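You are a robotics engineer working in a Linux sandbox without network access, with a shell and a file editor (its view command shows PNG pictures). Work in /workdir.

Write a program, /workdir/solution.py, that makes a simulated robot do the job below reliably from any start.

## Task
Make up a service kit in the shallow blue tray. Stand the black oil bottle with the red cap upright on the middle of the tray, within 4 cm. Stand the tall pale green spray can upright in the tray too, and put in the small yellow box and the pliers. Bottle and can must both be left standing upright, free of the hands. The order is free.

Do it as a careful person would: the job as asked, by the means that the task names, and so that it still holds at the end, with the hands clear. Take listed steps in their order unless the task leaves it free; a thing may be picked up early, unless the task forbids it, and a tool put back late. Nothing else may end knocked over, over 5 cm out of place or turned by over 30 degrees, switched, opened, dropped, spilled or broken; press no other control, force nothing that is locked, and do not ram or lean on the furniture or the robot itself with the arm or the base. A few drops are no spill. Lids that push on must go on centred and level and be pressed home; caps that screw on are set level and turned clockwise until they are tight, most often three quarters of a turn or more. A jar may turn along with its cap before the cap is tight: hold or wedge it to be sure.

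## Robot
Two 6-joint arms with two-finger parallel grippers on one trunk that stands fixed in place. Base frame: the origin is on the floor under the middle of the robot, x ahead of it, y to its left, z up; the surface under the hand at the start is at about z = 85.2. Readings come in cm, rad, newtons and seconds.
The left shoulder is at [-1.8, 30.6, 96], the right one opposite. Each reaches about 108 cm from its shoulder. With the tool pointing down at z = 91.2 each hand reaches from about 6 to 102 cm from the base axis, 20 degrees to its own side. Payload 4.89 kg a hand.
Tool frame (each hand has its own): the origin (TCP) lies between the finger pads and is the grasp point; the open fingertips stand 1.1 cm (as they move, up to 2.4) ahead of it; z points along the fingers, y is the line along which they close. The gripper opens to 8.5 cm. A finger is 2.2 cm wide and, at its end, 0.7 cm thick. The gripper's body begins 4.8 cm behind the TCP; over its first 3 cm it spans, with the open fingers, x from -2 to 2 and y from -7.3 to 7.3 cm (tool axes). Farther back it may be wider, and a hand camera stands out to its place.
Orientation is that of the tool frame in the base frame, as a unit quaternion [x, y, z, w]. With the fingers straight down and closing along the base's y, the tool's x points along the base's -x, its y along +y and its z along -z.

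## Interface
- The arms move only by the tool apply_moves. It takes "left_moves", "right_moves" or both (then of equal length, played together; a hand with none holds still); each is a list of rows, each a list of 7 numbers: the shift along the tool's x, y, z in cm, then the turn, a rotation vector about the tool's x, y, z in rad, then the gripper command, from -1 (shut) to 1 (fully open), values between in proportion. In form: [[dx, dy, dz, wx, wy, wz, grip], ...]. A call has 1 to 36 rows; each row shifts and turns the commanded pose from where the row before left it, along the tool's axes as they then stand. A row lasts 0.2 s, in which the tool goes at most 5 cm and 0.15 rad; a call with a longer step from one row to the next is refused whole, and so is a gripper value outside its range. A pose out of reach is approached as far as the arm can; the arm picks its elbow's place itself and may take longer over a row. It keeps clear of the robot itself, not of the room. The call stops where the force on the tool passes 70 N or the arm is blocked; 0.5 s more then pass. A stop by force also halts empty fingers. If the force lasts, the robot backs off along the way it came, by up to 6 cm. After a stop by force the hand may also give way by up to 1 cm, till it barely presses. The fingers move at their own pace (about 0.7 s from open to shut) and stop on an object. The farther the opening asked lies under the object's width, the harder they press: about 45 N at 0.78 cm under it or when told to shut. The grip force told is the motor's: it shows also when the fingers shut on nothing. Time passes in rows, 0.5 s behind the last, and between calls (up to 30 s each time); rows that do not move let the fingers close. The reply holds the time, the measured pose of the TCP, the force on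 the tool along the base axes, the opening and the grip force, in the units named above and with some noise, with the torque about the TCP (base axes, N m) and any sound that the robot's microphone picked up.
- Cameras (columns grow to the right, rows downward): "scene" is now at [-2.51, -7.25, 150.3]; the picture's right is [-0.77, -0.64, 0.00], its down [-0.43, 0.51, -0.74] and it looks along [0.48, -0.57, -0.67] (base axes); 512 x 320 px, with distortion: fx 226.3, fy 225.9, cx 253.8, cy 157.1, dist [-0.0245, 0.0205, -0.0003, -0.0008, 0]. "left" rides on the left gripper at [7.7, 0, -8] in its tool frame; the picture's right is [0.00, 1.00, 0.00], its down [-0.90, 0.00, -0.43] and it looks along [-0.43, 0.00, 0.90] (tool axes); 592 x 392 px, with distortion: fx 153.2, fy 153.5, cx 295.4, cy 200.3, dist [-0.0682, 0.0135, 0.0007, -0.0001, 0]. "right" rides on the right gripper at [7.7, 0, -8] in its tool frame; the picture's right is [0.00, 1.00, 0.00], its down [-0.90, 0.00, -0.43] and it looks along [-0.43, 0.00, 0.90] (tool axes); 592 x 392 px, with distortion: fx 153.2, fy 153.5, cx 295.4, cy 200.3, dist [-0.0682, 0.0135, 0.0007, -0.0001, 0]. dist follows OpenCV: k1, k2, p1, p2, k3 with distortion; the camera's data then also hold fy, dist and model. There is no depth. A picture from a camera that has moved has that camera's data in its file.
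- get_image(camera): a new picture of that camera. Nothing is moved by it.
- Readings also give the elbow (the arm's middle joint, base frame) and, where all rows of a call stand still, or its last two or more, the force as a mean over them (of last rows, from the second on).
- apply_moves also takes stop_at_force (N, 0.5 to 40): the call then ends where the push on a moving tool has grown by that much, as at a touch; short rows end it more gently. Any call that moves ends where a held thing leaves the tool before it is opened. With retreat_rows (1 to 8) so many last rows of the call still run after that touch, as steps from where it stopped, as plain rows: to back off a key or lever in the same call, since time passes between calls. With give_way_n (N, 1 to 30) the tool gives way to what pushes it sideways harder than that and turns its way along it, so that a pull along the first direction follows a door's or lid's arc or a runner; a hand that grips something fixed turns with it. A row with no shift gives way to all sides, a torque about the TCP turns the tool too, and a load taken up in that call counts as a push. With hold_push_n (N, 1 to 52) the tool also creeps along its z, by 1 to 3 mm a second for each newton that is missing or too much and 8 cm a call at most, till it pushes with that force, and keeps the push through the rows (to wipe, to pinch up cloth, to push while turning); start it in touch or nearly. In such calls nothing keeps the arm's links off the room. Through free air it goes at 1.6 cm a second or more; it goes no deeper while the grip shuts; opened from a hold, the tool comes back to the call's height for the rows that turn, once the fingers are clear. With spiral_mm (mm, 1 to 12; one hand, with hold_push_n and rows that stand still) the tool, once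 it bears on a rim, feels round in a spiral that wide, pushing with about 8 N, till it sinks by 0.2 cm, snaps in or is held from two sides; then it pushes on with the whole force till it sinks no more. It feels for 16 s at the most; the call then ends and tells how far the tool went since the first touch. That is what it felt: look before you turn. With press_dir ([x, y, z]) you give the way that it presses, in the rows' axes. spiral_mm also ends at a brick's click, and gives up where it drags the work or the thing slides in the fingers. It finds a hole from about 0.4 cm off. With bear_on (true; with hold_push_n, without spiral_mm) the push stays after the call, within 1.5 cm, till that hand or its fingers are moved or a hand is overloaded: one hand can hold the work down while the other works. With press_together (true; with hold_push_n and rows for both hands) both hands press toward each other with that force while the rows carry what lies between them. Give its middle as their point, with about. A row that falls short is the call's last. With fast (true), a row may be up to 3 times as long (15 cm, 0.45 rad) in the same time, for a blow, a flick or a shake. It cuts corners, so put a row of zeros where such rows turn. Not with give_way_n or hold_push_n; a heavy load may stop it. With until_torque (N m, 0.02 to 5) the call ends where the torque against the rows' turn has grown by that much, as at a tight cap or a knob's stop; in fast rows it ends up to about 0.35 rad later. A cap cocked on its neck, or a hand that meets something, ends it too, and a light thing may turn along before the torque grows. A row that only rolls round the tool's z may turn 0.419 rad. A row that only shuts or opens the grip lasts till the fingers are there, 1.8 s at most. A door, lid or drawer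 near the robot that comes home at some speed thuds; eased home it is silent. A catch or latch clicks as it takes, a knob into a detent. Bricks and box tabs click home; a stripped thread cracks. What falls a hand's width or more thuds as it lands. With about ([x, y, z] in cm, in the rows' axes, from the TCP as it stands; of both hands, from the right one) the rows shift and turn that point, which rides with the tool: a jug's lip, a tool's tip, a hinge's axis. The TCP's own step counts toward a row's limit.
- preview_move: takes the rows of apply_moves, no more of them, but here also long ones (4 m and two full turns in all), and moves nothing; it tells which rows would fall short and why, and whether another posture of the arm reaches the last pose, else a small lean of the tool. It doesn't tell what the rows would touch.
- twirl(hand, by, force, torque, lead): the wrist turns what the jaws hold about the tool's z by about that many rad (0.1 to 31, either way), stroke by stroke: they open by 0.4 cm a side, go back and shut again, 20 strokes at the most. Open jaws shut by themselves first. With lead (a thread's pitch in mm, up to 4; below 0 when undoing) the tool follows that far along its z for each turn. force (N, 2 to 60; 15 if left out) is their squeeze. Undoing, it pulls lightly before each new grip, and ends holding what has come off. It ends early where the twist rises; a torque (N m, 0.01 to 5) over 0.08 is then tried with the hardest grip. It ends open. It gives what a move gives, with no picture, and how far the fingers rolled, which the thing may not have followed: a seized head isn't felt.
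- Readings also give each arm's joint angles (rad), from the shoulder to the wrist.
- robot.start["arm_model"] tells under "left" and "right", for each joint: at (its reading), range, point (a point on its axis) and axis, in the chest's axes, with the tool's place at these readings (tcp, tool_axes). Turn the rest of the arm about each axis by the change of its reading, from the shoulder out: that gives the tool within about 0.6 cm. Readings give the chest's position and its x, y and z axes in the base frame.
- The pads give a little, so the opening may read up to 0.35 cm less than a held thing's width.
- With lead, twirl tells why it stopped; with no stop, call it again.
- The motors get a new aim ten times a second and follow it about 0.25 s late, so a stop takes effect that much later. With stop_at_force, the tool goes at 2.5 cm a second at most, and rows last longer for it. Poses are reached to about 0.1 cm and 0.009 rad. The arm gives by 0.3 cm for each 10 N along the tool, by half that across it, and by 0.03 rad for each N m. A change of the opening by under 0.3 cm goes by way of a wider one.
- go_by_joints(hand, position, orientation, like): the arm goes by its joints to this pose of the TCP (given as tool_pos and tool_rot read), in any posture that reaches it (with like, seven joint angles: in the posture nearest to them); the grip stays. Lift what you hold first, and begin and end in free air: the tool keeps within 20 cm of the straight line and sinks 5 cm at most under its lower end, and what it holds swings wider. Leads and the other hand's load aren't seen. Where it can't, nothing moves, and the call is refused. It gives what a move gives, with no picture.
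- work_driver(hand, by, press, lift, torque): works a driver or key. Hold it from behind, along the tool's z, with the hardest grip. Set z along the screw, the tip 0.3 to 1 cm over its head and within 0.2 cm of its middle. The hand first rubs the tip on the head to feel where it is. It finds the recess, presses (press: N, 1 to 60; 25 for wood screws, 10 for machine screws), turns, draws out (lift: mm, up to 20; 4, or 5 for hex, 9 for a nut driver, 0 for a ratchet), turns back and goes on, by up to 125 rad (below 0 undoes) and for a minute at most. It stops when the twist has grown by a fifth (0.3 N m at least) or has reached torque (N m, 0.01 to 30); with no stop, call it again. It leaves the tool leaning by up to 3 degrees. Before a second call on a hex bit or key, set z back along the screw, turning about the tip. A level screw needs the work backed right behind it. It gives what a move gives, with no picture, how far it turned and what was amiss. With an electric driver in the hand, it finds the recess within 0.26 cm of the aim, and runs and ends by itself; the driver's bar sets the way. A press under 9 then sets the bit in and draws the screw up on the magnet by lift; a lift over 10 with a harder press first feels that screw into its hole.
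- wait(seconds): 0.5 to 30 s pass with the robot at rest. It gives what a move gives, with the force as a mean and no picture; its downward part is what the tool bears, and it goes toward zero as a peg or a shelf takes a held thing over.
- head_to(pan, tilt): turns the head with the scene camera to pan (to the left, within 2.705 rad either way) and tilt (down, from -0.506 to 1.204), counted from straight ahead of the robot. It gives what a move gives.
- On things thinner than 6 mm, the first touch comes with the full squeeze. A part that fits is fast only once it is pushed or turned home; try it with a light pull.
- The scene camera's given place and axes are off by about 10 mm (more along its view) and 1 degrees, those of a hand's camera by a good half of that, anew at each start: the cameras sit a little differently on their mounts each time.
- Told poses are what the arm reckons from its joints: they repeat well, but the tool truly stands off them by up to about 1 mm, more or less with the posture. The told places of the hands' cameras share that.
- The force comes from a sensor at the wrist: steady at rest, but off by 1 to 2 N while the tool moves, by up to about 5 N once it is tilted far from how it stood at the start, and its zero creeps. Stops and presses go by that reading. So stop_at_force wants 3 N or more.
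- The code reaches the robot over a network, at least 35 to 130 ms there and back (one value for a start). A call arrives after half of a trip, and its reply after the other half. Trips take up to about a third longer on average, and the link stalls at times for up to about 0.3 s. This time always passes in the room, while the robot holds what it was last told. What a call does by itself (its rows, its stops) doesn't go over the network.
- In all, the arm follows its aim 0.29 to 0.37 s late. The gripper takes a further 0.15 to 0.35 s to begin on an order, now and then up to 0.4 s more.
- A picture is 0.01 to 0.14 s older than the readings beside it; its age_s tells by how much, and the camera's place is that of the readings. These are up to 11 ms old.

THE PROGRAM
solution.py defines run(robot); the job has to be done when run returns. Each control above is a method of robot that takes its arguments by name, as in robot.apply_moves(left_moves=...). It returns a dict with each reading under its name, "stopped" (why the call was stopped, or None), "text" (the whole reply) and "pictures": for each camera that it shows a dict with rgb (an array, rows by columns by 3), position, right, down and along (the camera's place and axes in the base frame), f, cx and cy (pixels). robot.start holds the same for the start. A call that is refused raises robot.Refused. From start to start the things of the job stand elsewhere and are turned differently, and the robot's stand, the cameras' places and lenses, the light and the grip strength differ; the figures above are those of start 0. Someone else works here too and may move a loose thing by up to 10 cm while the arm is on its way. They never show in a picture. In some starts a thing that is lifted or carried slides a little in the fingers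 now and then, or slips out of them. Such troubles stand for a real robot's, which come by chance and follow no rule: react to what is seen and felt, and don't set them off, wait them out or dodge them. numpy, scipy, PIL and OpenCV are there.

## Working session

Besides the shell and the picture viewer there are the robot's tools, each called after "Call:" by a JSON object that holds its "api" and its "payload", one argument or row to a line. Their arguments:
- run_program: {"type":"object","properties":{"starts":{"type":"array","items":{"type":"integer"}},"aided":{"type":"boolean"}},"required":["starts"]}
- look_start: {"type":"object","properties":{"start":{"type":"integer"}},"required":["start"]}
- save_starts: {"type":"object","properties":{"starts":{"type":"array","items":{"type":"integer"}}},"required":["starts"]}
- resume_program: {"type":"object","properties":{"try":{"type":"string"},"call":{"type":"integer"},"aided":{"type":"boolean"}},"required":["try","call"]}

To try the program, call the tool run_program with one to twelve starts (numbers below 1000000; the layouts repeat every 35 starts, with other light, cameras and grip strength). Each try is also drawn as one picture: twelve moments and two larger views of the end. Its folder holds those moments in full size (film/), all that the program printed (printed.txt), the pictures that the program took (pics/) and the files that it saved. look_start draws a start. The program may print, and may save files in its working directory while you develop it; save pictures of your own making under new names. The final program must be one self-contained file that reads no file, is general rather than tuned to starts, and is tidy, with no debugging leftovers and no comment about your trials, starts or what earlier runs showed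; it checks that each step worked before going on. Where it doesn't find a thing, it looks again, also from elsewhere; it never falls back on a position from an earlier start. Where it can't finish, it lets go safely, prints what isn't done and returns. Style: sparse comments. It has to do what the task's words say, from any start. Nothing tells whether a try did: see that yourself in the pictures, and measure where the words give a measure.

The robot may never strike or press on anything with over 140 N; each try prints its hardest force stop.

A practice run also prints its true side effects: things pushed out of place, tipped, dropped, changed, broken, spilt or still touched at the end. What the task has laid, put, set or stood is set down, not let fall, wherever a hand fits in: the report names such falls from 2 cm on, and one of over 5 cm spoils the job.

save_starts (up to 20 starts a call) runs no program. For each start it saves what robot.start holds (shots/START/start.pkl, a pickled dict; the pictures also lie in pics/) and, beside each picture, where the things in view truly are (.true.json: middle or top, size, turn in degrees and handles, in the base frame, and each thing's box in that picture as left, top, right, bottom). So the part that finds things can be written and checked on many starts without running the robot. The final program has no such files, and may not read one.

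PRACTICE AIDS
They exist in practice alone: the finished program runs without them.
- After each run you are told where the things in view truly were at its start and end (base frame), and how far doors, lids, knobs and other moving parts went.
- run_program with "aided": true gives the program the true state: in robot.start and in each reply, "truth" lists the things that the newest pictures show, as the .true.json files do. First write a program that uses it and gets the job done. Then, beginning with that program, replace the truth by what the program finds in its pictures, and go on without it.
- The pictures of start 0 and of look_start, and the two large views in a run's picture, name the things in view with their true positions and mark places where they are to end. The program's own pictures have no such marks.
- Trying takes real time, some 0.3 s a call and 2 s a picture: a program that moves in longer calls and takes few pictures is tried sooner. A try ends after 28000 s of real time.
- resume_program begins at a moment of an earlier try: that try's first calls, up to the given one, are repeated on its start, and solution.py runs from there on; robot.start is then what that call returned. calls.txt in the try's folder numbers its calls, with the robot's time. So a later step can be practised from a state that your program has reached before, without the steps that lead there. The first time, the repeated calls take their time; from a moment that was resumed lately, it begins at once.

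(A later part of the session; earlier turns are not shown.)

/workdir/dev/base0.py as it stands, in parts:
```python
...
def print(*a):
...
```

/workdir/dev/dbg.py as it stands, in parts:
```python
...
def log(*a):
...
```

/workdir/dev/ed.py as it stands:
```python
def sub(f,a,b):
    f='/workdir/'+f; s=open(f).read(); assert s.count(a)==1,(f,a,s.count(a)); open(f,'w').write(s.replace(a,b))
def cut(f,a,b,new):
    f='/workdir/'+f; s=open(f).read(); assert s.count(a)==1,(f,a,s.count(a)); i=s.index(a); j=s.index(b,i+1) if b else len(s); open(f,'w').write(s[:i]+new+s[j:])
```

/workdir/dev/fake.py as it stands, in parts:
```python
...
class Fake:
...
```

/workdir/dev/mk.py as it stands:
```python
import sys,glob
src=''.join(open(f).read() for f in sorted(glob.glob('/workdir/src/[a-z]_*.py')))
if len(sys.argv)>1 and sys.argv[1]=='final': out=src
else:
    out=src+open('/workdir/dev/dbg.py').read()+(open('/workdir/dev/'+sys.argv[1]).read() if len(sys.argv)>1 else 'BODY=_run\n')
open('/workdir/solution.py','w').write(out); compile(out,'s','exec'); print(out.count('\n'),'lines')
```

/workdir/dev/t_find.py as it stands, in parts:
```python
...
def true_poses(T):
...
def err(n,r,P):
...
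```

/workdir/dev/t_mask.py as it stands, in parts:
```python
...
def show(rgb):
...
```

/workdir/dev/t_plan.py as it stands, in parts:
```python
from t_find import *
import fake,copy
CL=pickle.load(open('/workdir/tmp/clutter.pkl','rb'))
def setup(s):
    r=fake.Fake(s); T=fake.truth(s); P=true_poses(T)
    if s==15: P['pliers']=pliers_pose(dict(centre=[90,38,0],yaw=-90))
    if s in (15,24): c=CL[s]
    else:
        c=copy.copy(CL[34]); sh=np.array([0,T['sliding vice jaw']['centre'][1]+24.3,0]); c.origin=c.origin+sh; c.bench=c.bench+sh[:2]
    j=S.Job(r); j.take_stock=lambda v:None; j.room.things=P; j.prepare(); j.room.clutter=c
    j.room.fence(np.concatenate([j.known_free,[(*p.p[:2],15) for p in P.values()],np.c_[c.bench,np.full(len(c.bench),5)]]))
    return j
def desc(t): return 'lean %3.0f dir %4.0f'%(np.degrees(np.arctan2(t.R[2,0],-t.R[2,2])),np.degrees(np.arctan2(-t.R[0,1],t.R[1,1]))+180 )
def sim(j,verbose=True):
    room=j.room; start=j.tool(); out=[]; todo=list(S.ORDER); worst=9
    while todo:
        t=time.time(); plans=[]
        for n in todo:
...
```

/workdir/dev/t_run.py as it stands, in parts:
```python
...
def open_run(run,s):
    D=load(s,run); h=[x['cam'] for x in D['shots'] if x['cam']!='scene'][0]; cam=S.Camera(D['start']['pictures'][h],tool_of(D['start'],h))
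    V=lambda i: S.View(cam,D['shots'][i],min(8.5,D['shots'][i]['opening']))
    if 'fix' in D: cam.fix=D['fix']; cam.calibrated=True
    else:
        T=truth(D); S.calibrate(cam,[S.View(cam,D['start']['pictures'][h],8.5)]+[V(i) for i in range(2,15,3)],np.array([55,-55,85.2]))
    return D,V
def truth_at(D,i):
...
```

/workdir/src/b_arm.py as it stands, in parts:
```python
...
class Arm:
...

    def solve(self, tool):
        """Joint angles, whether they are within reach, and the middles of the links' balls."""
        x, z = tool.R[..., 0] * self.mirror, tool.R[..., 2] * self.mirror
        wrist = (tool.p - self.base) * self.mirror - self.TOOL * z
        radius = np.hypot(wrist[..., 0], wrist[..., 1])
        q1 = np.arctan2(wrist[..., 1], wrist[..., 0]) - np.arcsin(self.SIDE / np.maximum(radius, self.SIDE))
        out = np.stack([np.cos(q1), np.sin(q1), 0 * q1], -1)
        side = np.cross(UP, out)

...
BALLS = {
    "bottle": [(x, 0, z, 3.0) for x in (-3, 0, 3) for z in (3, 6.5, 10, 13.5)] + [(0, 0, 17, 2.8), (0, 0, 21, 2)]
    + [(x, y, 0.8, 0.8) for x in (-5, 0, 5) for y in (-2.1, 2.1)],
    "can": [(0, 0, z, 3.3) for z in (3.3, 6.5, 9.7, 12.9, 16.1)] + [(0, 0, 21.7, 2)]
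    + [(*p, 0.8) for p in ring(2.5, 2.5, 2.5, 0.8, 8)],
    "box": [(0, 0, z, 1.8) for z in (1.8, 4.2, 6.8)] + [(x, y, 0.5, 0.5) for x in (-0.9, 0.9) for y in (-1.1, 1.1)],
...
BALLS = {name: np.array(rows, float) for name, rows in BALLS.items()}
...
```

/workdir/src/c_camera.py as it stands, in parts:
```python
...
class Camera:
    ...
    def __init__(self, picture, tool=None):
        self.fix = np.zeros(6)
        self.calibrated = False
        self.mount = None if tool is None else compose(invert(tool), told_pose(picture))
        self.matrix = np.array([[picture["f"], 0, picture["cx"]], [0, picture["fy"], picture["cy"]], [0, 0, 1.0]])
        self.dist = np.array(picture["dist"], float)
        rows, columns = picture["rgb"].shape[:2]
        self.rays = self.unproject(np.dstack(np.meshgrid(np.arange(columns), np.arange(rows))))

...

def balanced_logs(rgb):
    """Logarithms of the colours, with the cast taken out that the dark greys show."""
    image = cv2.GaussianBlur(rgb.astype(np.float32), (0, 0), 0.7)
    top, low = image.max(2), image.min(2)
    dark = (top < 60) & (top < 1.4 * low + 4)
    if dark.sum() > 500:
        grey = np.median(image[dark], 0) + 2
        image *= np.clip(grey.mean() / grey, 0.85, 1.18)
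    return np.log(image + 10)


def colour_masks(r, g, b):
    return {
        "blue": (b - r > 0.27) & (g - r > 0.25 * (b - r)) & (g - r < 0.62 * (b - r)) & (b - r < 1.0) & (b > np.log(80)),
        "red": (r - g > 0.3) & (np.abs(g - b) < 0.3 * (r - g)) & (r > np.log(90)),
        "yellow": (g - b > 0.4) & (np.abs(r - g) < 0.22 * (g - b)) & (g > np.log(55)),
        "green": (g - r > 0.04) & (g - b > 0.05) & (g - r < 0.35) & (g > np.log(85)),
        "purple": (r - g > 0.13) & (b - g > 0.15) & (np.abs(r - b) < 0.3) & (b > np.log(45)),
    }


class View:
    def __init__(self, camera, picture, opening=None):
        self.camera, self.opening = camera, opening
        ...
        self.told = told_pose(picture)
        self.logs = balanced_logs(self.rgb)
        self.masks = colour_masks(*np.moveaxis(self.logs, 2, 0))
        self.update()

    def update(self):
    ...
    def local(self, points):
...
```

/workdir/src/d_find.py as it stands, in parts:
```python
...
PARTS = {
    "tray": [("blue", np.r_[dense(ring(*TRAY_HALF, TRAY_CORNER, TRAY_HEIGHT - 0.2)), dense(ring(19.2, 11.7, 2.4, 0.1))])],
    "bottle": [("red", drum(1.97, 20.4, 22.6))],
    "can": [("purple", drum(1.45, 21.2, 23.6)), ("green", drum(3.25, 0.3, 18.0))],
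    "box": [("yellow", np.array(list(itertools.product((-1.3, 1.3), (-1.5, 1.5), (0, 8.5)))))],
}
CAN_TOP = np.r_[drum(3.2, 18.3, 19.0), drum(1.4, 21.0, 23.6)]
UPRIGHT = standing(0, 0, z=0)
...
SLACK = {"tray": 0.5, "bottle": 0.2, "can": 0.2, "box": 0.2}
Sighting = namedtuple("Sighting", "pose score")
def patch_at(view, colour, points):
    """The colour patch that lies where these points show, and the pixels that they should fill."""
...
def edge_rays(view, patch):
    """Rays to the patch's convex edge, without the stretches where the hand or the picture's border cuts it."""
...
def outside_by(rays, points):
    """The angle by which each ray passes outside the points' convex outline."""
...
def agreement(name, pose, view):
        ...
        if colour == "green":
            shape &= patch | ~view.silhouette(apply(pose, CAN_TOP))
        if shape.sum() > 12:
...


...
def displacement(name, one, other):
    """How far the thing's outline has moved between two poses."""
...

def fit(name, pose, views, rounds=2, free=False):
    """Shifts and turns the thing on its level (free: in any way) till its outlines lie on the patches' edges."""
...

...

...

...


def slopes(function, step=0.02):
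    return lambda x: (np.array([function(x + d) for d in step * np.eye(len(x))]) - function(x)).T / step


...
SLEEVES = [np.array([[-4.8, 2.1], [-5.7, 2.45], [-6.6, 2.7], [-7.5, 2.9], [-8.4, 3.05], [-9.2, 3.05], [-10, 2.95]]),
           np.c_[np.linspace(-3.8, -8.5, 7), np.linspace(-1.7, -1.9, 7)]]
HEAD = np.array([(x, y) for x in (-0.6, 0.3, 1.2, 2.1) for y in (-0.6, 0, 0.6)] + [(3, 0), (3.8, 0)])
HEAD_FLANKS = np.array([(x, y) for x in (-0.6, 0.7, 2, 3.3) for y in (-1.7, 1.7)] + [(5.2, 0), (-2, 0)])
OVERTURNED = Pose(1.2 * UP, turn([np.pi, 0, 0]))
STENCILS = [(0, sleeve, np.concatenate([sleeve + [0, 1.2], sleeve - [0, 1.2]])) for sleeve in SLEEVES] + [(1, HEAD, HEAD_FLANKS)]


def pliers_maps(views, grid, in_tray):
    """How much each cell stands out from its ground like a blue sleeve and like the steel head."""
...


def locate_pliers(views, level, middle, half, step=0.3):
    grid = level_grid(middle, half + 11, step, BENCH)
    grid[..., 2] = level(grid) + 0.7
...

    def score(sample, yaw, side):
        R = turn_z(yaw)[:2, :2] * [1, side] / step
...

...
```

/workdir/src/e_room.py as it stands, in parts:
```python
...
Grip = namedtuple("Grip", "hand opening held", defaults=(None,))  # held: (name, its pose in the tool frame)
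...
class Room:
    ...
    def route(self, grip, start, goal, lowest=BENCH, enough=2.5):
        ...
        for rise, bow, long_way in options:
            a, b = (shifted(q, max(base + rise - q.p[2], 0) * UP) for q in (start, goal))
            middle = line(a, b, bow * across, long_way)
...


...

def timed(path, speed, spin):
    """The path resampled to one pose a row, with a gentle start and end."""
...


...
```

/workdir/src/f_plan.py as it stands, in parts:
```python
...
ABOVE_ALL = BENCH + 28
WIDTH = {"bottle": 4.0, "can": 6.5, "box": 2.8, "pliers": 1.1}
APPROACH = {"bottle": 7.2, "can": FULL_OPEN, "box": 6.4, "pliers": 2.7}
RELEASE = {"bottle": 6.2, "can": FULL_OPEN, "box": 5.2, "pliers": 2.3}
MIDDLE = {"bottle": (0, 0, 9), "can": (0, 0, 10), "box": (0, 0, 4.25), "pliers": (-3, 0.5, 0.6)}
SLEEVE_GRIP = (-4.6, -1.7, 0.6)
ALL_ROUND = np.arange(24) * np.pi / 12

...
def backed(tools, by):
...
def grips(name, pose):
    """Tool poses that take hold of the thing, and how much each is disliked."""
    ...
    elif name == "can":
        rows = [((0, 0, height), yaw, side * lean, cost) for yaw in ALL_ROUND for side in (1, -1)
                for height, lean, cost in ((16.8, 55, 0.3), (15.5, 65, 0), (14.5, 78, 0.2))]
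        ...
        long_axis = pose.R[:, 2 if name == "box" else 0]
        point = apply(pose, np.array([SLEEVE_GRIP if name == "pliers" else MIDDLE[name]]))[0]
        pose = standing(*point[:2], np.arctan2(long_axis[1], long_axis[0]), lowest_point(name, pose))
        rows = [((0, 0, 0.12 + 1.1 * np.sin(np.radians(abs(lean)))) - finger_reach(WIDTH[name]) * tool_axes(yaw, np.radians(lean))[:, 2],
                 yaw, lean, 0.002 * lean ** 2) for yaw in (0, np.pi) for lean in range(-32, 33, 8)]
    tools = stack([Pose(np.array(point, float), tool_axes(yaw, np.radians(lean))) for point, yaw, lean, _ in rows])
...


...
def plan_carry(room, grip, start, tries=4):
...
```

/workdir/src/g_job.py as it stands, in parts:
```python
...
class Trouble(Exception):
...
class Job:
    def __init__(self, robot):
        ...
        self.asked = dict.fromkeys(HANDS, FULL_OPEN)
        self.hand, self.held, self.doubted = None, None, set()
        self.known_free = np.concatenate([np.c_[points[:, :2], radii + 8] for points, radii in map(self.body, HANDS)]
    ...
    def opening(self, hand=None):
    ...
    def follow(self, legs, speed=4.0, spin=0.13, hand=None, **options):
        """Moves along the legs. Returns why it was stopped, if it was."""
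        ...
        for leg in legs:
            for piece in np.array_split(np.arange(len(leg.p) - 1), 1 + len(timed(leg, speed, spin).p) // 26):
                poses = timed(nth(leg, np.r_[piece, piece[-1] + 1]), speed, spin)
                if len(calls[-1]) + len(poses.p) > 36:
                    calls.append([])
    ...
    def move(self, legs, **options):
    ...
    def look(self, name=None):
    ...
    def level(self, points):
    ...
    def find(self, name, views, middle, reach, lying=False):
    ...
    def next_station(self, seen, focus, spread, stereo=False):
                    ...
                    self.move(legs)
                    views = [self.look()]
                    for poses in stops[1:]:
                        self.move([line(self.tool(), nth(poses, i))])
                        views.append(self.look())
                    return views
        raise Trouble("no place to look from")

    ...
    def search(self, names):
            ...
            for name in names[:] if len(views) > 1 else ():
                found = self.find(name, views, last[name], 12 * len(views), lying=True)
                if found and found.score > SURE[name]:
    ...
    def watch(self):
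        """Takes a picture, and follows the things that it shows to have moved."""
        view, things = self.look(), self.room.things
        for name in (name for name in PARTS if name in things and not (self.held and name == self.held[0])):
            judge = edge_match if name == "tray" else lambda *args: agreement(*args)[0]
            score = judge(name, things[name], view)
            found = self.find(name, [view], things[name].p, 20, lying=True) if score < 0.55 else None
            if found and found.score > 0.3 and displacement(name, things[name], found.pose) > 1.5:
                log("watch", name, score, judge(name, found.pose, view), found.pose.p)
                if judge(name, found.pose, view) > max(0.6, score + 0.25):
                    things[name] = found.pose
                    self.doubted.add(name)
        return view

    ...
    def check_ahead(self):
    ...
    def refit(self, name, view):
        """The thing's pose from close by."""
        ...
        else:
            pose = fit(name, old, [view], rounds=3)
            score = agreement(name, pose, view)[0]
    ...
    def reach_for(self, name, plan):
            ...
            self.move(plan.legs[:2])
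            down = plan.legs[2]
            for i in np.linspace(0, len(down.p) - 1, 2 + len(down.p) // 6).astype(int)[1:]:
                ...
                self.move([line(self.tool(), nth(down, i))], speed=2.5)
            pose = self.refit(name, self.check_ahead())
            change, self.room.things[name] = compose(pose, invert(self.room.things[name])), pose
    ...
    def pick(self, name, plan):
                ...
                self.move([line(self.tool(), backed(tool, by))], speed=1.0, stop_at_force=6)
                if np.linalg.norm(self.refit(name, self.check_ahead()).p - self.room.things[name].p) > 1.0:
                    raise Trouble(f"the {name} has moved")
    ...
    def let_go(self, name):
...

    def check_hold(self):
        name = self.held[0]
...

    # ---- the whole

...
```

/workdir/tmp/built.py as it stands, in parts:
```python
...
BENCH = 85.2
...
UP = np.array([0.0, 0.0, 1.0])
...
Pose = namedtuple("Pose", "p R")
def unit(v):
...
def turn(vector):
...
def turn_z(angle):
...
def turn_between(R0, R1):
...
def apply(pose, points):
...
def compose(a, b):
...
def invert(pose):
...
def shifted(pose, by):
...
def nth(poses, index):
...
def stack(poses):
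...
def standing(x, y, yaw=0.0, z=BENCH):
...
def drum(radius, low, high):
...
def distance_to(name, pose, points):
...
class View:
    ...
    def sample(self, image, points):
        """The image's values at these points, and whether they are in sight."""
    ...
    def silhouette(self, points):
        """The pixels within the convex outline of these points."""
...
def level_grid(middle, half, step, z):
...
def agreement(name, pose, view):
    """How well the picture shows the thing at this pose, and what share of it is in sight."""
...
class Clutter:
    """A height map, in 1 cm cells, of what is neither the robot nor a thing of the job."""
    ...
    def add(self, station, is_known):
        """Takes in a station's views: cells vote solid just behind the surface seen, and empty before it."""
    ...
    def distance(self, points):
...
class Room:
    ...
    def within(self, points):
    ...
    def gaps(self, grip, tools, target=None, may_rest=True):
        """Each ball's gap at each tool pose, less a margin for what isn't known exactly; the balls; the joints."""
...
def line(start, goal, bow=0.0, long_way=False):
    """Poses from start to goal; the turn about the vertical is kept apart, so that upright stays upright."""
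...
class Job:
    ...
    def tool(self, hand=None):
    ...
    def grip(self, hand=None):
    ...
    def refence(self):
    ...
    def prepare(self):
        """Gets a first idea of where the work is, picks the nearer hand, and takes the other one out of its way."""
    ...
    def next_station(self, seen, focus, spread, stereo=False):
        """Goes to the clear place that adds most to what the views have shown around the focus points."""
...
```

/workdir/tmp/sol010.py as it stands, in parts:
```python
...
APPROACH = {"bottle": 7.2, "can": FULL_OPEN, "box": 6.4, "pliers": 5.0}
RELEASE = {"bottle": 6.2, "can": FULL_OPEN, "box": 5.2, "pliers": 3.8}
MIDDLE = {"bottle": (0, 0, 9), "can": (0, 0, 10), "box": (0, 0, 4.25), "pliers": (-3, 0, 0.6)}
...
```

View /workdir/v/m.png

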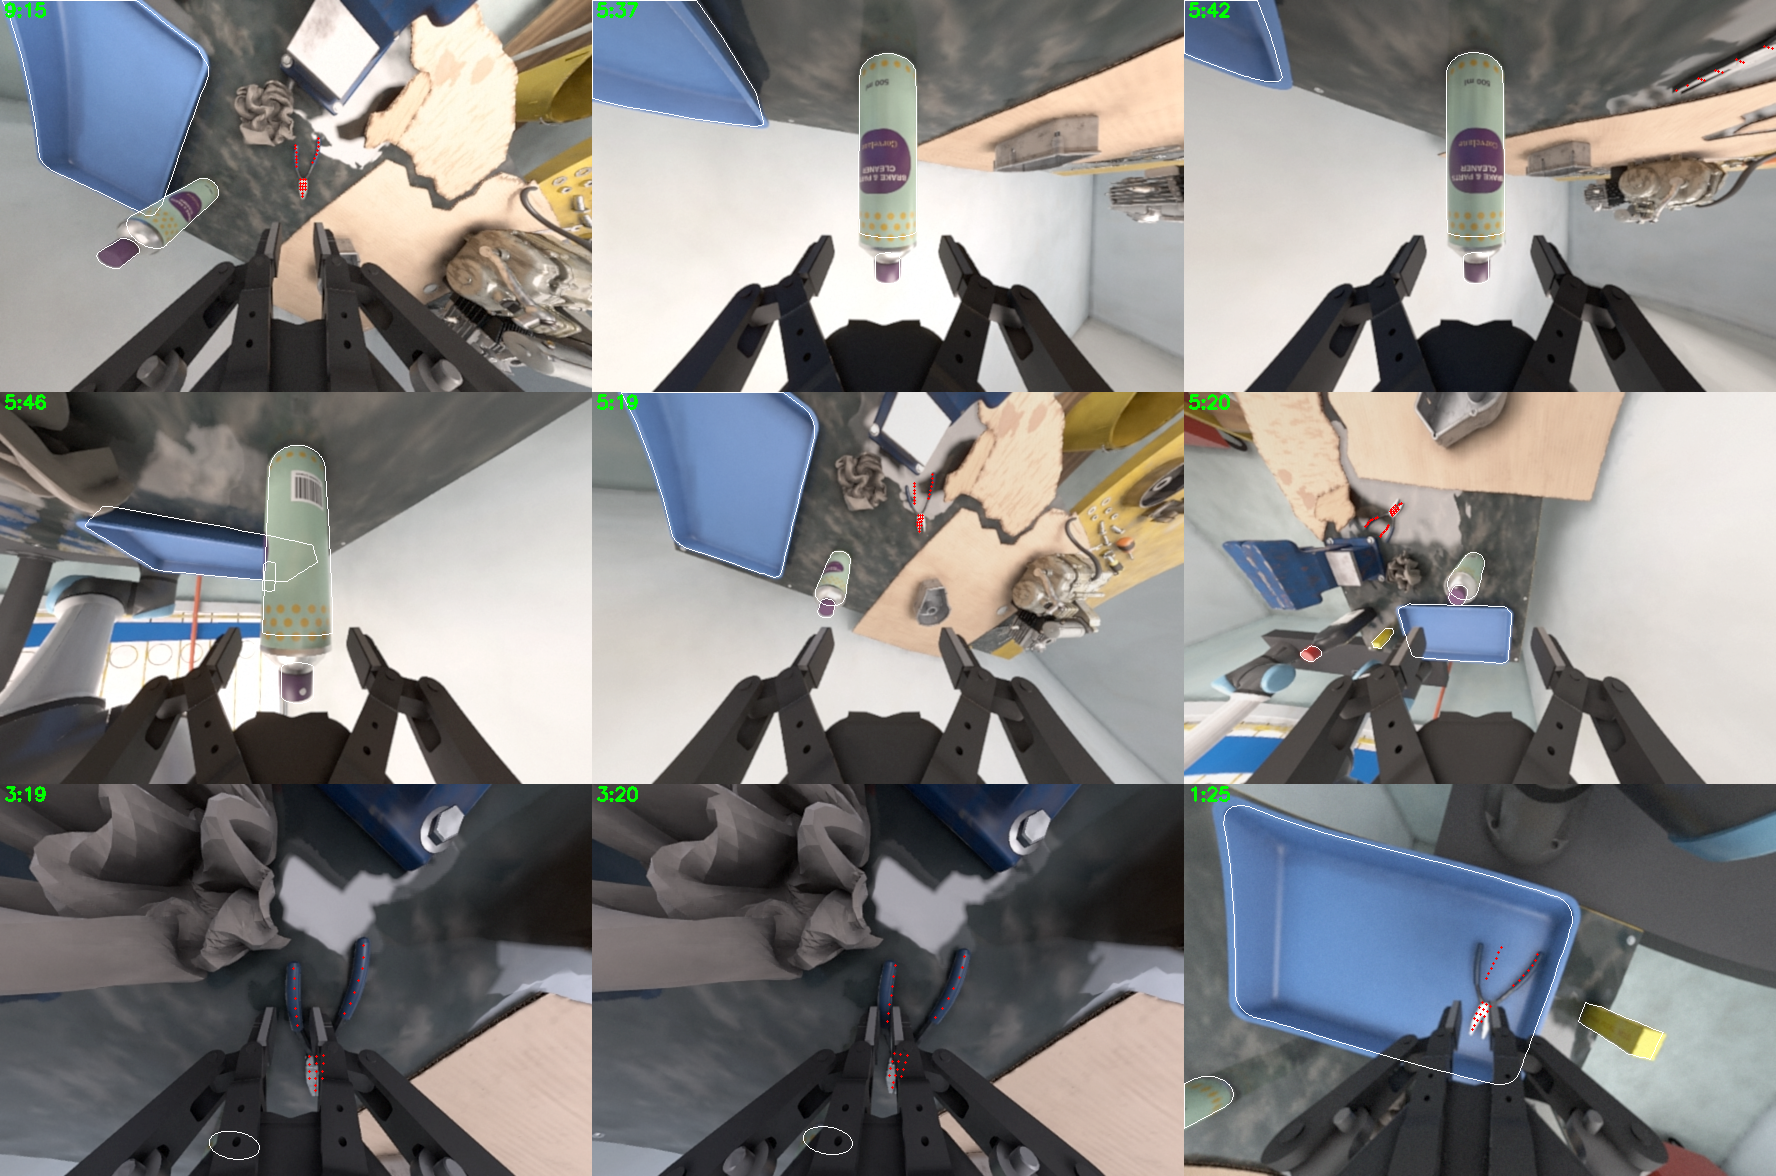

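```bash
cd /workdir/dev && python - <<'E'
from t_run import *
np.set_printoptions(precision=2,suppress=True,linewidth=170)
for run,s,idx in (('013',5,[2,5,8,11,14,19,20,35,36,37,41,42,45,46,47]),('010',9,[2,5,8,32,33,34,35,38])):
    D,V=open_run(run,s)
    for i in idx:
        v=V(i); im=cv2.GaussianBlur(v.rgb.astype(np.float32),(0,0),.7); raw=np.log(im+10); cast=(v.logs-raw)[::9,::9].reshape(-1,3).max(0)*0+np.median((v.logs-raw).reshape(-1,3),0)
        P=true_poses(truth_at(D,i))['can']; m=v.silhouette(S.apply(P,S.drum(2.6,1,17)))&v.free&~v.silhouette(S.apply(P,S.CAN_TOP)); b=v.silhouette(S.apply(P,S.drum(1.,22,23.3)))&v.free
        if m.sum()<10 or b.sum()<3: continue
        f=lambda L,m:np.median(np.c_[L[m][:,1]-L[m][:,0],L[m][:,1]-L[m][:,2],np.exp(L[m][:,1])],0)
        print(s,i,'cast',cast,'green',f(v.logs,m),'raw',f(raw,m),'hit %.2f'%v.masks['green'][m].mean(),'purple',f(v.logs,b),'hit %.2f'%v.masks['purple'][b].mean(),np.array(S.agreement('can',P,v)))
E
```

```text
5 2 cast [-0.05  0.01  0.04] green [  0.08   0.08 162.13] raw [  0.01   0.11 159.94] hit 0.57 purple [ -0.29  -0.33 101.34] hit 0.93 [0.59 1.  ]
5 11 cast [-0.03  0.    0.03] green [  0.09   0.08 171.82] raw [  0.05   0.11 171.43] hit 0.67 purple [ -0.31  -0.32 112.69] hit 1.00 [0.71 1.  ]
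5 14 cast [-0.05  0.01  0.04] green [  0.1    0.1  167.34] raw [  0.05   0.14 166.5 ] hit 0.79 purple [-0.3  -0.34 78.82] hit 0.99 [0.71 1.  ]
5 19 cast [-0.05  0.01  0.04] green [  0.08   0.11 177.41] raw [  0.02   0.13 174.76] hit 0.69 purple [-0.28 -0.32 87.46] hit 0.98 [0.68 1.  ]
5 20 cast [-0.06  0.01  0.05] green [  0.16   0.09 151.63] raw [  0.1    0.13 150.43] hit 0.95 purple [-0.3  -0.34 97.64] hit 1.00 [0.77 1.  ]
5 35 cast [-0.05  0.06 -0.01] green [  0.14   0.19 136.14] raw [  0.04   0.12 128.35] hit 0.58 purple [-0.22 -0.21 64.65] hit 0.86 [0.33 0.9 ]
5 36 cast [ 0.    0.05 -0.05] green [  0.11   0.22 139.91] raw [  0.07   0.13 133.62] hit 0.58 purple [-0.26 -0.16 72.99] hit 0.64 [0.43 1.  ]
5 37 cast [-0.    0.03 -0.03] green [  0.11   0.19 160.96] raw [  0.07   0.12 155.74] hit 0.58 purple [ -0.21  -0.1  100.22] hit 0.07 [0.31 1.  ]
5 41 cast [ 0.07  0.02 -0.09] green [  0.02   0.22 125.47] raw [  0.07   0.11 122.57] hit 0.45 purple [-0.33 -0.13 62.3 ] hit 0.36 [0.28 1.  ]
5 42 cast [ 0.05  0.03 -0.08] green [  0.06   0.21 131.47] raw [  0.07   0.1  127.49] hit 0.52 purple [-0.26 -0.08 80.7 ] hit 0.00 [0.25 1.  ]
5 45 cast [-0.04  0.01  0.03] green [  0.14   0.12 132.84] raw [  0.09   0.15 132.13] hit 0.82 purple [-0.22 -0.21 57.59] hit 0.80 [0.59 1.  ]
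5 46 cast [-0.08  0.    0.08] green [  0.18   0.07 155.45] raw [  0.09   0.15 154.76] hit 0.80 purple [-0.14 -0.22 67.97] hit 0.53 [0.49 1.  ]Traceback (most recent call last):
  File "<stdin>", line 6, in <module>
  File "/workdir/dev/t_run.py", line 4, in <lambda>
    V=lambda i: S.View(cam,D['shots'][i],min(8.5,D['shots'][i]['opening']))
                           ~~~~~~~~~~^^^
IndexError: list index out of range
```

```bash
cd /workdir/dev && python - <<'E'
from ed import *
f='src/c_camera.py'
cut(f,'def balanced_logs','def colour_masks','''def white_gains(image):
    """The gains that take out the colour cast that the dark greys show."""
    top, low = image.max(2), image.min(2)
    dark = (top < 60) & (top < 1.4 * low + 4)
    grey = np.median(image[dark], 0) + 2 if dark.sum() > 500 else np.ones(3)
    return np.float32(np.clip(grey.mean() / grey, 0.85, 1.18))


''')
sub(f,"        self.logs = balanced_logs(self.rgb)\n","""        image = cv2.GaussianBlur(self.rgb.astype(np.float32), (0, 0), 0.7)
        if not camera.calibrated:
            camera.gains.append(white_gains(image))
        self.logs = np.log(image * np.median(camera.gains, 0) + 10)
""")
sub(f,"        self.calibrated = False\n","        self.calibrated, self.gains = False, []\n")
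sub('src/d_find.py','''            shape &= patch | ~view.silhouette(apply(pose, CAN_TOP))''','''            shape &= patch | ~(view.silhouette(apply(pose, CAN_TOP)) | view.masks["purple"])''')
sub('dev/t_run.py',"    if 'fix' in D: cam.fix","    for i in range(9): V(i)\n    if 'fix' in D: cam.fix")
open('t_run.py','a').write('''
import fake,copy
def restore(run,s,i,truth_things=False):
    D,V=open_run(run,s); r=fake.Fake(s%35); r.start=D['start']; r.st=dict(D['start']); j=S.Job(r); h=D['hand']; sh=D['shots'][i]
    j.take_stock=lambda v:None; j.room.things={n:S.Pose(*p) for n,p in D['shots'][15]['things'].items()}; j.prepare()
    j.room.things={n:S.Pose(*p) for n,p in sh['things'].items()}; j.cameras[h]=V(0).camera
    c=S.Clutter.__new__(S.Clutter); c.__dict__.update(D['clutter']); c.field=np.float32(c.field); j.room.clutter=c; j.refence()
    for d in (r.st,j.state): d[h+'_tool_pos'],d[h+'_tool_rot']=sh['tool']; d[h+'_opening']=sh['opening']
    j.held=sh['held'] and (sh['held'][0],S.Pose(*sh['held'][1])); return j,D,V
def why(room,grip,tools,target=None):
    if tools.p.ndim==1: tools=S.stack([tools])
    g,pts,q=room.gaps(grip,tools,target); i,b=np.unravel_index(g.argmin(),g.shape); p=pts[i,b]
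    d={n:S.distance_to(n,P,p) for n,P in room.things.items() if not(grip.held and n==grip.held[0])}; d['clutter']=room.clutter.distance(p[None])[0]; d['bench']=p[2]-S.BENCH; d['fence']=room.within(p)
    return 'gap %.1f step %d/%d ball %d at %s %s q %s'%(g.min(),i,len(g),b,np.round(p),[(k,round(float(v),1)) for k,v in sorted(d.items(),key=lambda x:x[1])[:2]],np.round(q[i],1))
S.log=lambda *a:None
''')
E
python - <<'E'
from t_run import *
from scipy import optimize
np.set_printoptions(precision=2,suppress=True,linewidth=170)
for run,s,idx in (('013',5,[2,11,19,35,36,37,41,42,45,46]),('010',9,[33,34,38])):
    D,V=open_run(run,s)
    for i in idx:
        v=V(i); P=true_poses(truth_at(D,i))['can']; f=S.fit('can',P,[v],3); out=[]
        for (c,pts),x0 in zip(S.PARTS['can'],([1.45,21.2,23.6],[3.25,.3,18])):
            r=S.edge_rays(v,S.patch_at(v,c,S.apply(P,pts))[0])
            if len(r)>8: out.append(optimize.least_squares(lambda x:np.r_[(S.outside_by(r,v.local(S.apply(P,S.drum(*x))))-.003)/.005,.3*(x-x0)],x0,loss='cauchy',diff_step=.002).x)
        print(s,i,np.array(S.agreement('can',P,v)),(f.p-P.p)[:2],*out)
for s,i in ((1,37),(5,46)):
    j,D,V=restore('013',s,i); t=j.tool(); print(why(j.room,j.grip(),t)); print(why(j.room,j.grip(),S.line(t,S.shifted(t,20*S.UP))))
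    try: j.next_station([],np.array([j.room.things['can'].p]),10); print('ok')
    except S.Trouble as e: print(e)
E
```

```text
5 2 [0.65 1.  ] [-0.14  0.58] [-1.01 21.22 22.98] [ 3.3   0.11 18.  ]
5 11 [0.74 1.  ] [-0.17  0.17] [ 1.36 21.88 23.16] [ 3.13 -0.05 18.  ]
5 19 [0.72 1.  ] [0.09 0.44] [ 1.19 21.19 22.9 ] [ 3.36  0.35 18.  ]
5 35 [0.71 0.9 ] [-0.6   1.49] [ 1.21 21.38 23.17] [ 3.24  2.46 17.32]
5 36 [0.68 1.  ] [-0.09  0.32] [ 1.27 21.7  23.26] [ 3.18  0.42 18.31]
5 37 [0.56 1.  ] [-0.91  2.01] [ 1.14 21.2  23.39] [ 3.13  0.22 18.88]
5 41 [0.64 1.  ] [-0.31  0.39] [ 1.27 21.74 23.24] [ 3.15  0.42 18.49]
5 42 [0.52 1.  ] [-1.68  1.52] [ 1.1  21.2  23.37] [ 3.12  0.4  18.83]
5 45 [0.59 1.  ] [0.23 0.36] [ 1.36 23.21 22.02] [ 2.99  0.24 18.87]
5 46 [0.54 1.  ] [1.49 0.97] [ 0.81 21.2  23.56] [ 3.14  0.39 18.89]
9 33 [0.74 1.  ] [-0.04 -0.06] [ 1.39 22.16 23.67] [ 3.14  0.11 18.  ]
9 34 [0.72 1.  ] [-0.04  0.  ] [ 1.51 22.02 23.4 ] [ 3.08  0.06 18.  ]
9 38 [0.72 1.  ] [-0.03 -0.06] [ 1.5  22.03 23.44] [ 3.09  0.83 18.86]
gap 3.2 step 0/1 ball 0 at [ 12. -29.  96.] [('bench', 10.8), ('tray', 13.2)] q [-0.4  0.9  0.5  0.9  2.5 -1. ]
gap -20.0 step 2/11 ball 0 at [ 12. -29.  96.] [('bench', 10.8), ('tray', 13.2)] q [-0.4  1.   0.2  0.7  2.5 -1. ]
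no place to look from
gap 0.9 step 0/1 ball 21 at [ 62. -68. 104.] [('can', 1.9), ('clutter', 16.2)] q [-0.4  0.9  0.7  0.8  2.2  2.5]
gap -20.0 step 5/11 ball 0 at [ 12. -30.  96.] [('bench', 10.8), ('tray', 21.7)] q [-0.4  1.   0.2  0.4  2.2  2.5]
no place to look from
```

```bash
cd /workdir/dev && python - <<'E'
from ed import *
f='src/d_find.py'
sub(f,'drum(1.45, 21.2, 23.6)), ("green", drum(3.25, 0.3, 18.0))','drum(1.33, 21.4, 23.4)), ("green", drum(3.15, 0.3, 18.7))')
cut(f,'def fit(name','def slopes','''ON_LEVEL, ANY_WAY = np.eye(6)[[0, 1, 5]], np.eye(6)


def fit(name, pose, views, rounds=2, ways=ON_LEVEL, about=None):
    """Moves the thing in these ways (rows of shift and turn) till its outlines lie on the patches' edges."""
    for scale in SLACK[name] * np.array([6.0, 2.0, 1.0])[-rounds:]:
        edges = [(view, points, edge_rays(view, patch_at(view, colour, apply(pose, points))[0]))
                 for view in views for colour, points in PARTS[name]]
        edges = [edge for edge in edges if len(edge[2]) > 5]
        middle = apply(pose, PARTS[name][0][1]).mean(0) if about is None else about

        def moved(by):
            by = by[1:] @ ways
            R = turn(by[3:] / 10)
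            return Pose(middle + by[:3] + R @ (pose.p - middle), R @ pose.R)

        def misses(by):
            out, there, blur = [0.02 * by, 0.3 * by[:1]], moved(by), 0.005 + 0.005 * by[0]
            for view, points, rays in edges:
                local = view.local(apply(there, points))
                out.append((outside_by(rays, local) - blur) * np.linalg.norm(local.mean(0)))
            return np.concatenate(out)

        pose = moved(optimize.least_squares(misses, np.zeros(1 + len(ways)), loss="cauchy", f_scale=scale,
                                            jac=slopes(misses), max_nfev=12, ftol=1e-3).x)
    return pose


''')
cut(f,'STENCILS = [','def pliers_maps','''

def stencils(spread):
    """For each sleeve and the head: the map to look in, points on it and points beside it."""
    out = []
    for sleeve, angle in zip(SLEEVES, (-spread / 2, spread / 2)):
        R = turn_z(angle)[:2, :2]
        out.append((0, sleeve @ R.T, np.r_[sleeve + [0, 1.2], sleeve - [0, 1.2]] @ R.T))
    return out + [(1, HEAD, HEAD_FLANKS)]


''')
cut(f,'    def score(sample, yaw, side):',None,'''    def score(sample, yaw, side, spread):
        R = turn_z(yaw)[:2, :2] * [1, side] / step
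        one, other, head = (sample(layer, on @ R.T) - sample(layer, off @ R.T) for layer, on, off in stencils(spread))
        return np.minimum(one, other) + 0.25 * (one + other) + 0.5 * head - 0.2 * abs(spread)

    pad = int(12 / step)
    size = len(grid) - 2 * pad

    def everywhere(layer, offsets):
        return sum(rough[layer, i:i + size, j:j + size] for i, j in pad + np.rint(offsets).astype(int)) / len(offsets)

    peaks = []
    for yaw, side, spread in itertools.product(np.arange(60) * np.pi / 30, (1, -1), (0, 0.22, 0.44)):
        scores = score(everywhere, yaw, side, spread)
        peaks.append((scores.max(), *(pad + np.array(np.unravel_index(scores.argmax(), scores.shape))), yaw * 20, spread * 10, side))

    def polish(start, side):
        def cost(x):
            return -score(lambda layer, at: ndimage.map_coordinates(maps[layer], (x[:2] + at).T, order=1).mean(),
                          x[2] / 20, side, np.clip(x[3] / 10, 0, 0.56))
        best = optimize.minimize(cost, start, method="Nelder-Mead",
                                 options=dict(initial_simplex=start + np.eye(5, 4), xatol=0.05, fatol=0.002))
        return (-best.fun, *best.x[:3], side)

    value, i, j, yaw, side = max(polish(np.array(peak[1:5]), peak[5]) for peak in sorted(peaks)[-5:])
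    spot = grid[0, 0] + [i * step, j * step, 0]
    return Sighting(compose(standing(*spot[:2], yaw / 20, level(spot)), UPRIGHT if side > 0 else OVERTURNED), value)


def swung_pliers(pose, view):
    """The held pliers' pose, found by swinging them about the fingers' line; unchanged if the picture doesn't tell."""
    pivot = apply(pose, np.array([[0, 0, 0.6]]))[0]
    swings = turn(np.outer(np.radians(np.arange(-80, 81, 4)), view.tool.R[:, 1]))
    poses = Pose(pivot + swings @ (pose.p - pivot), swings @ pose.R)
    on = np.c_[np.concatenate(SLEEVES), np.full(14, 0.6)]
    ends = np.c_[[sleeve[-1] - [1.4, 0] for sleeve in SLEEVES], [0.6, 0.6]]

    def contrast(on, off):
        (a, seen_a), (b, seen_b) = (view.sample(view.logs, apply(poses, points)) for points in (on, off))
        bluer, darker = (a - b) @ [-1, 0, 1], (b - a).mean(-1)
        return np.clip(np.where(b @ [-1, 0, 1] > 0.3, darker, bluer) / 0.3, 0, 1) * seen_a * seen_b

    scores = np.minimum(contrast(on, on + [0, 1.1, 0]), contrast(on, on - [0, 1.1, 0])).mean(1)
    scores += 0.3 * contrast(on[[6, 13]], ends).mean(1) - 0.002 * np.abs(np.arange(-20, 21))
    log("swing", np.argmax(scores) * 4 - 80, scores.max(), scores[20])
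    sunk = apply(poses, ends)[..., 2].mean(1) < pivot[2] + 1
    best = np.argmax(scores * sunk)
    return nth(poses, best) if scores[best] > max(0.45, scores[20] + 0.15) else pose
''')
sub(f,"level_grid(middle, half + 11, step, BENCH)","level_grid(middle, half + 12, step, BENCH)")

f='src/f_plan.py'
sub(f,'"pliers": 1.1}','"pliers": 2.0}'); sub(f,'"pliers": 2.7}','"pliers": 4.8}'); sub(f,'"pliers": 2.3}','"pliers": 3.8}')
sub(f,'\nSLEEVE_GRIP = (-4.6, -1.7, 0.6)','')
sub(f,'SLEEVE_GRIP if','(0.1, 0, 0.6) if')
sub(f,'''yaw, lean, 0.002 * lean ** 2) for yaw in (0, np.pi) for lean in range(-32, 33, 8)]''','''yaw, lean, 0.004 * lean ** 2 + 0.8 * (name == "pliers" and yaw == 0)) for yaw in (0, np.pi) for lean in range(-32, 33, 8)]''')
sub(f,"(0, 0, 0.12 + 1.1","(0, 0, 0.1 + 1.1")
sub(f,"side * lean, cost)","side * lean, cost + 0.3 * (side < 0))")

f='src/e_room.py'
sub(f,"a, b = (shifted(q, max(base + rise - q.p[2], 0) * UP) for q in (start, goal))","a, b = (self.arms[grip.hand].raised(q, max(base + rise - q.p[2], 0)) for q in (start, goal))")
sub('src/b_arm.py','''    def solve(self, tool):''','''    def raised(self, tool, rise):
        """The pose that much higher, drawn in toward the shoulder if it would be out of reach."""
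        inward = unit((self.base - tool.p + self.TOOL * tool.R[:, 2]) * [1, 1, 0])
        options = Pose(tool.p + rise * (UP + np.outer(np.arange(0, 1.3, 0.1), inward)), np.tile(tool.R, (13, 1, 1)))
        return nth(options, np.argmax(self.solve(options)[0][:, 2] > self.LOW[2] + 0.05))

    def solve(self, tool):''')

f='src/g_job.py'
cut(f,'''        for name in (name for name in PARTS if name in things and not''','        return view\n','''        for name in (name for name in PARTS if name in things and not (self.held and name == self.held[0])):
            judge = edge_match if name == "tray" else lambda *args: agreement(*args)[0]
            score = judge(name, things[name], view)
            found = self.find(name, [view], things[name].p, 20, lying=True) if score < 0.5 else None
            if found and found.score > 0.4 and displacement(name, things[name], found.pose) > (3.0 if name == "tray" else 1.5):
                log("watch", name, score, judge(name, found.pose, view), found.pose.p)
                if judge(name, found.pose, view) > max(0.6, score + 0.25):
                    things[name] = found.pose
                    self.doubted.add(name)
''')
sub(f,'''        self.look()
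        self.move([line(self.tool(), shifted(self.tool(), UP))], speed=0.5)''','''        self.apparent = self.held[1]
        if name != "pliers":
            self.apparent = compose(invert(self.tool()), fit(name, self.room.things[name], [self.look()], ways=np.eye(6)[:3]))
        else: self.look()
        self.carry([line(self.tool(), shifted(self.tool(), UP))], speed=0.5)''')
cut(f,'    def check_hold(self):','    # ---- the whole','''    def carry(self, legs, **options):
        """Moves with the thing in the hand. Returns why it was stopped, if it was."""
        name, in_hand = self.held
        stopped = self.follow(legs, **options)
        self.room.things[name] = compose(self.tool(), in_hand)
        if "left the tool" in str(stopped) or self.opening() < WIDTH[name] - 1.0:
            spot = apply(self.room.things[name], np.array([MIDDLE[name]]))[0]
            self.room.things[name], self.held = standing(*spot[:2], z=self.level(spot)), None
            self.doubted.add(name)
            self.follow([line(self.tool(), backed(self.tool(), 3))], speed=1.5)
            raise Trouble(f"the {name} slipped out")
        return stopped

    def shifted_in_hand(self):
        """Looks at the held thing, and follows it if it has slid or swung in the fingers."""
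        name, tool, view = self.held[0], self.tool(), self.watch()
        old = compose(tool, self.apparent)
        if name == "pliers":
            new = swung_pliers(old, view)
        else:
            line_of_fingers, pads = tool.R[:, 1], tool.p + tool.R[:, 2]
            new = fit(name, old, [view], 3, np.array([np.r_[UP, 0, 0, 0], np.r_[0, 0, 0, 0.2 * line_of_fingers]]), pads)
            log("hold", name, self.opening(), agreement(name, old, view)[0], agreement(name, new, view)[0], new.p - old.p, turn_between(old.R, new.R))
            if agreement(name, new, view)[0] < agreement(name, old, view)[0] + 0.03:
                return False
        if np.abs(apply(new, BALLS[name][:, :3]) - apply(old, BALLS[name][:, :3])).max() < 0.5:
            return False
        change = compose(compose(invert(tool), new), invert(self.apparent))
        self.held, self.apparent = (name, compose(change, self.held[1])), compose(change, self.apparent)
        return True

    def touch_down(self, depth):
        """Lowers the held thing till it bears on something; False if it meets nothing within that depth."""
        return bool(self.carry([line(self.tool(), shifted(self.tool(), -depth * UP))], speed=0.25, stop_at_force=4))

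    def place(self, name):
        self.shifted_in_hand()
        for patience in range(6, 0, -1):
            self.doubted.clear()
            plan = plan_carry(self.room, self.grip(), self.tool())
            if not plan or plan.gap < -1:
                break
            log("carry", plan.gap, plan.tool.p, plan.legs[1].p[0, 2] - plan.tool.p[2])
            for piece in (piece for leg in plan.legs for piece in pieces(leg, 9)):
                stopped = self.carry([piece], speed=2.5, spin=0.1)
                if self.shifted_in_hand() or self.doubted or stopped:
                    break
            else:
                touched = self.touch_down(4.5)
                log("down", touched, self.tool().p - plan.tool.p)
                if self.tool().p[2] < plan.tool.p[2] + (0.8 if patience > 4 else 2.0):
                    self.room.things[name] = compose(plan.tool, self.held[1])
                    self.let_go(name)
                    self.watch()
                    return
                self.carry([line(self.tool(), shifted(self.tool(), 1.5 * UP))], speed=1.0)
                self.shifted_in_hand()
        raise Trouble(f"no way to set the {name} down in the tray")

''')
cut(f,'''            down = plan.legs[2]''','''            pose = self.refit''','''            for piece in pieces(plan.legs[2], 6):
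                if len(plan.legs[2].p) > 3:
                    self.check_ahead()
                self.move([piece], speed=2.5)
''')
sub(f,'''            for piece in np.array_split(np.arange(len(leg.p) - 1), 1 + len(timed(leg, speed, spin).p) // 26):
                poses = timed(nth(leg, np.r_[piece, piece[-1] + 1]), speed, spin)
''','''            for piece in pieces(leg, len(leg.p) * 24 / (len(timed(leg, speed, spin).p) + 1)):
                poses = timed(piece, speed, spin)
''')
sub('src/e_room.py','def timed(','''def pieces(path, most):
    """The path cut into even pieces of at most so many steps."""
    steps = len(path.p) - 1
    cuts = np.linspace(0, steps, 1 + int(np.ceil(steps / max(most, 1)))).round().astype(int)
    return [nth(path, slice(a, b + 1)) for a, b in zip(cuts, cuts[1:])]


def timed(''')
sub(f,'self.hand, self.held, self.doubted = None, None, set()','self.hand, self.held, self.apparent, self.doubted = None, None, None, set()')
E
python - <<'E'
from t_run import *
np.set_printoptions(precision=2,suppress=True,linewidth=170)
S.log=print
for run,s,idx in (('013',5,[35,36,37,41,42,45,46]),('010',9,[33,34,38])):
    D,V=open_run(run,s)
    for i in idx:
        v=V(i); P=true_poses(truth_at(D,i))['can']; f=S.fit('can',P,[v],3); print(s,i,np.array(S.agreement('can',P,v)),(f.p-P.p)[:2])
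for s,i0,idx in ((1,31,(32,33,34,35)),(9,18,(19,20,21,22))):
    D,V=open_run('010',s); P=true_poses(truth_at(D,i0))['pliers']; t0=V(i0+1).tool; t0=S.shifted(t0,-S.UP)
    for i in idx: v=V(i); S.swung_pliers(S.compose(v.tool,S.compose(S.invert(t0),P)),v)
D,V=open_run('013',5); P=true_poses(truth_at(D,20))
for idx in ([19,20],[19,20,21],[18],[17]):
    t=time.time(); print(err('pliers',S.locate_pliers([V(i) for i in idx],level,np.array([74,-58,85.]),24),true_poses(truth_at(D,idx[0]))),time.time()-t)
S.log=lambda *a:None
for s,i in ((1,37),(5,46)):
    j,D,V=restore('013',s,i)
    try: j.next_station([],np.array([j.room.things['can'].p]),10); print('ok')
    except S.Trouble as e: print(e)
j,D,V=restore('013',5,26); print(j.room.things.keys(), j.room.things['pliers'].p)
T,c=S.grips('pliers',j.room.things['pliers'])
for k in range(0,len(c),2): print(c[k].round(1),why(j.room,S.Grip('right',4.8),S.nth(T,k),'pliers'))
E
```

```text
5 35 [0.78 0.9 ] [-0.48  1.21]
5 36 [0.79 1.  ] [-0.1   0.36]
5 37 [0.63 1.  ] [-0.12  0.41]
5 41 [0.74 1.  ] [-0.25  0.35]
5 42 [0.59 1.  ] [-0.14  0.24]
5 45 [0.65 1.  ] [0.14 0.31]
5 46 [0.6 1. ] [1.29 0.84]
9 33 [0.73 1.  ] [-0.08 -0.18]
9 34 [0.73 1.  ] [-0.04 -0.14]
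9 38 [0.75 1.  ] [-0.06 -0.19]
swing -8 1.2623551989055817 1.0217685654049828
swing -44 1.135142857142857 0.07140581948416574
swing -72 0.8771980204866048 0.04193185260962873
swing 4 0.912759953000716 0.7205180994811513
swing -8 1.296 1.0384865601857503
swing -8 1.296 0.9018813087826685
swing -12 1.0708248421805244 0.7529527612385295
swing -8 1.296 0.9910154917055651
pliers 0.12   8° s0.97 0.577369213104248
pliers 0.30   9° s0.94 0.6458122730255127
pliers 0.26   9° s1.59 0.555429220199585
pliers 0.19  -1° s1.79 0.5186986923217773
ok
ok
dict_keys(['tray', 'bottle', 'box', 'can', 'pliers']) [132.43 -14.7   85.2 ]
4.9 gap -20.0 step 0/1 ball 0 at [  4. -28.  96.] [('bench', 10.8), ('tray', 27.0)] q [0.1 1.5 0.  2.1 1.6 0. ]
1.8 gap -20.0 step 0/1 ball 0 at [  4. -28.  96.] [('bench', 10.8), ('tray', 27.0)] q [0.1 1.5 0.  1.7 1.6 0. ]
0.8 gap -20.0 step 0/1 ball 0 at [  4. -28.  96.] [('bench', 10.8), ('tray', 27.0)] q [0.1 1.4 0.  1.4 1.6 0. ]
1.8 gap -20.0 step 0/1 ball 0 at [  4. -28.  96.] [('bench', 10.8), ('tray', 27.0)] q [0.1 1.4 0.  1.2 1.6 0. ]
4.9 gap -20.0 step 0/1 ball 0 at [  5. -28.  96.] [('bench', 10.8), ('tray', 27.0)] q [0.1 1.4 0.  0.9 1.6 0. ]
2.3 gap -20.0 step 0/1 ball 0 at [  5. -28.  96.] [('bench', 10.8), ('tray', 27.0)] q [ 0.1  1.4  0.   1.   1.6 -3.1]
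0.3 gap -20.0 step 0/1 ball 0 at [  4. -28.  96.] [('bench', 10.8), ('tray', 27.0)] q [ 0.1  1.4  0.   1.3  1.6 -3.1]
0.3 gap -20.0 step 0/1 ball 0 at [  4. -28.  96.] [('bench', 10.8), ('tray', 27.0)] q [ 0.1  1.4  0.   1.6  1.6 -3.1]
2.3 gap -20.0 step 0/1 ball 0 at [  4. -28.  96.] [('bench', 10.8), ('tray', 27.0)] q [ 0.1  1.5  0.   1.9  1.6 -3.1]
```

```bash
cd /workdir/dev && python - <<'E'
from ed import *
f='src/d_find.py'
sub(f,"ways=ON_LEVEL, about=None):","ways=ON_LEVEL, about=None, trust=0.02):")
sub(f,"[0.02 * by, 0.3 * by[:1]]","[trust * by[1:], 0.3 * by[:1]]")
cut(f,'''    sunk = apply(poses, ends)''',None,'''    best = np.argmax(scores)
    return nth(poses, best) if scores[best] > max(0.45, scores[18:23].max() + 0.1) else pose
''')
f='src/g_job.py'
sub(f,"pose = fit(name, old, [view], rounds=3)","pose = fit(name, old, [view], rounds=3, trust=1.0 if name == \"can\" else 0.02)")
sub(f,"last[name], 12 * len(views), lying=True)","last[name], min(8 * len(views), 36), lying=True)")
cut(f,'''        self.apparent = self.held[1]''','''        self.carry([line(self.tool(), shifted(self.tool(), UP))], speed=0.5)''','''        pose, view = self.room.things[name], self.look()
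        pose = swung_pliers(pose, view) if name == "pliers" else fit(name, pose, [view], ways=np.eye(6)[:3])
        self.apparent = compose(invert(self.tool()), pose)
''')
sub(f,"if np.linalg.norm(self.refit(name, self.check_ahead()).p - self.room.things[name].p) > 1.0:","if np.linalg.norm(self.refit(name, self.check_ahead()).p - self.room.things[name].p) > 1.3:")
E
python - <<'E'
from t_run import *
np.set_printoptions(precision=2,suppress=True,linewidth=170)
D,V=open_run('013',5)
for i in [35,36,37,42,46]:
    v=V(i); P=true_poses(truth_at(D,i))['can']; print(i,*[(S.fit('can',S.shifted(P,d),[v],3,trust=1.).p-P.p)[:2] for d in ([0,0,0],[.5,0,0],[0,.5,0],[2,2,0])])
E
cd ..; python dev/mk.py
```

```text
35 [-0.39  1.04] [-0.38  1.02] [-0.44  1.13] [-0.61  1.48]
36 [-0.1   0.36] [-0.1   0.35] [-0.11  0.37] [-0.1   0.36]
37 [-0.15  0.48] [-0.15  0.48] [-0.15  0.48] [-0.15  0.47]
42 [-0.2   0.29] [-0.2   0.29] [-0.2   0.29] [-0.18  0.27]
46 [1.22 0.81] [1.22 0.81] [1.22 0.81] [1.23 0.81]
1523 lines
```

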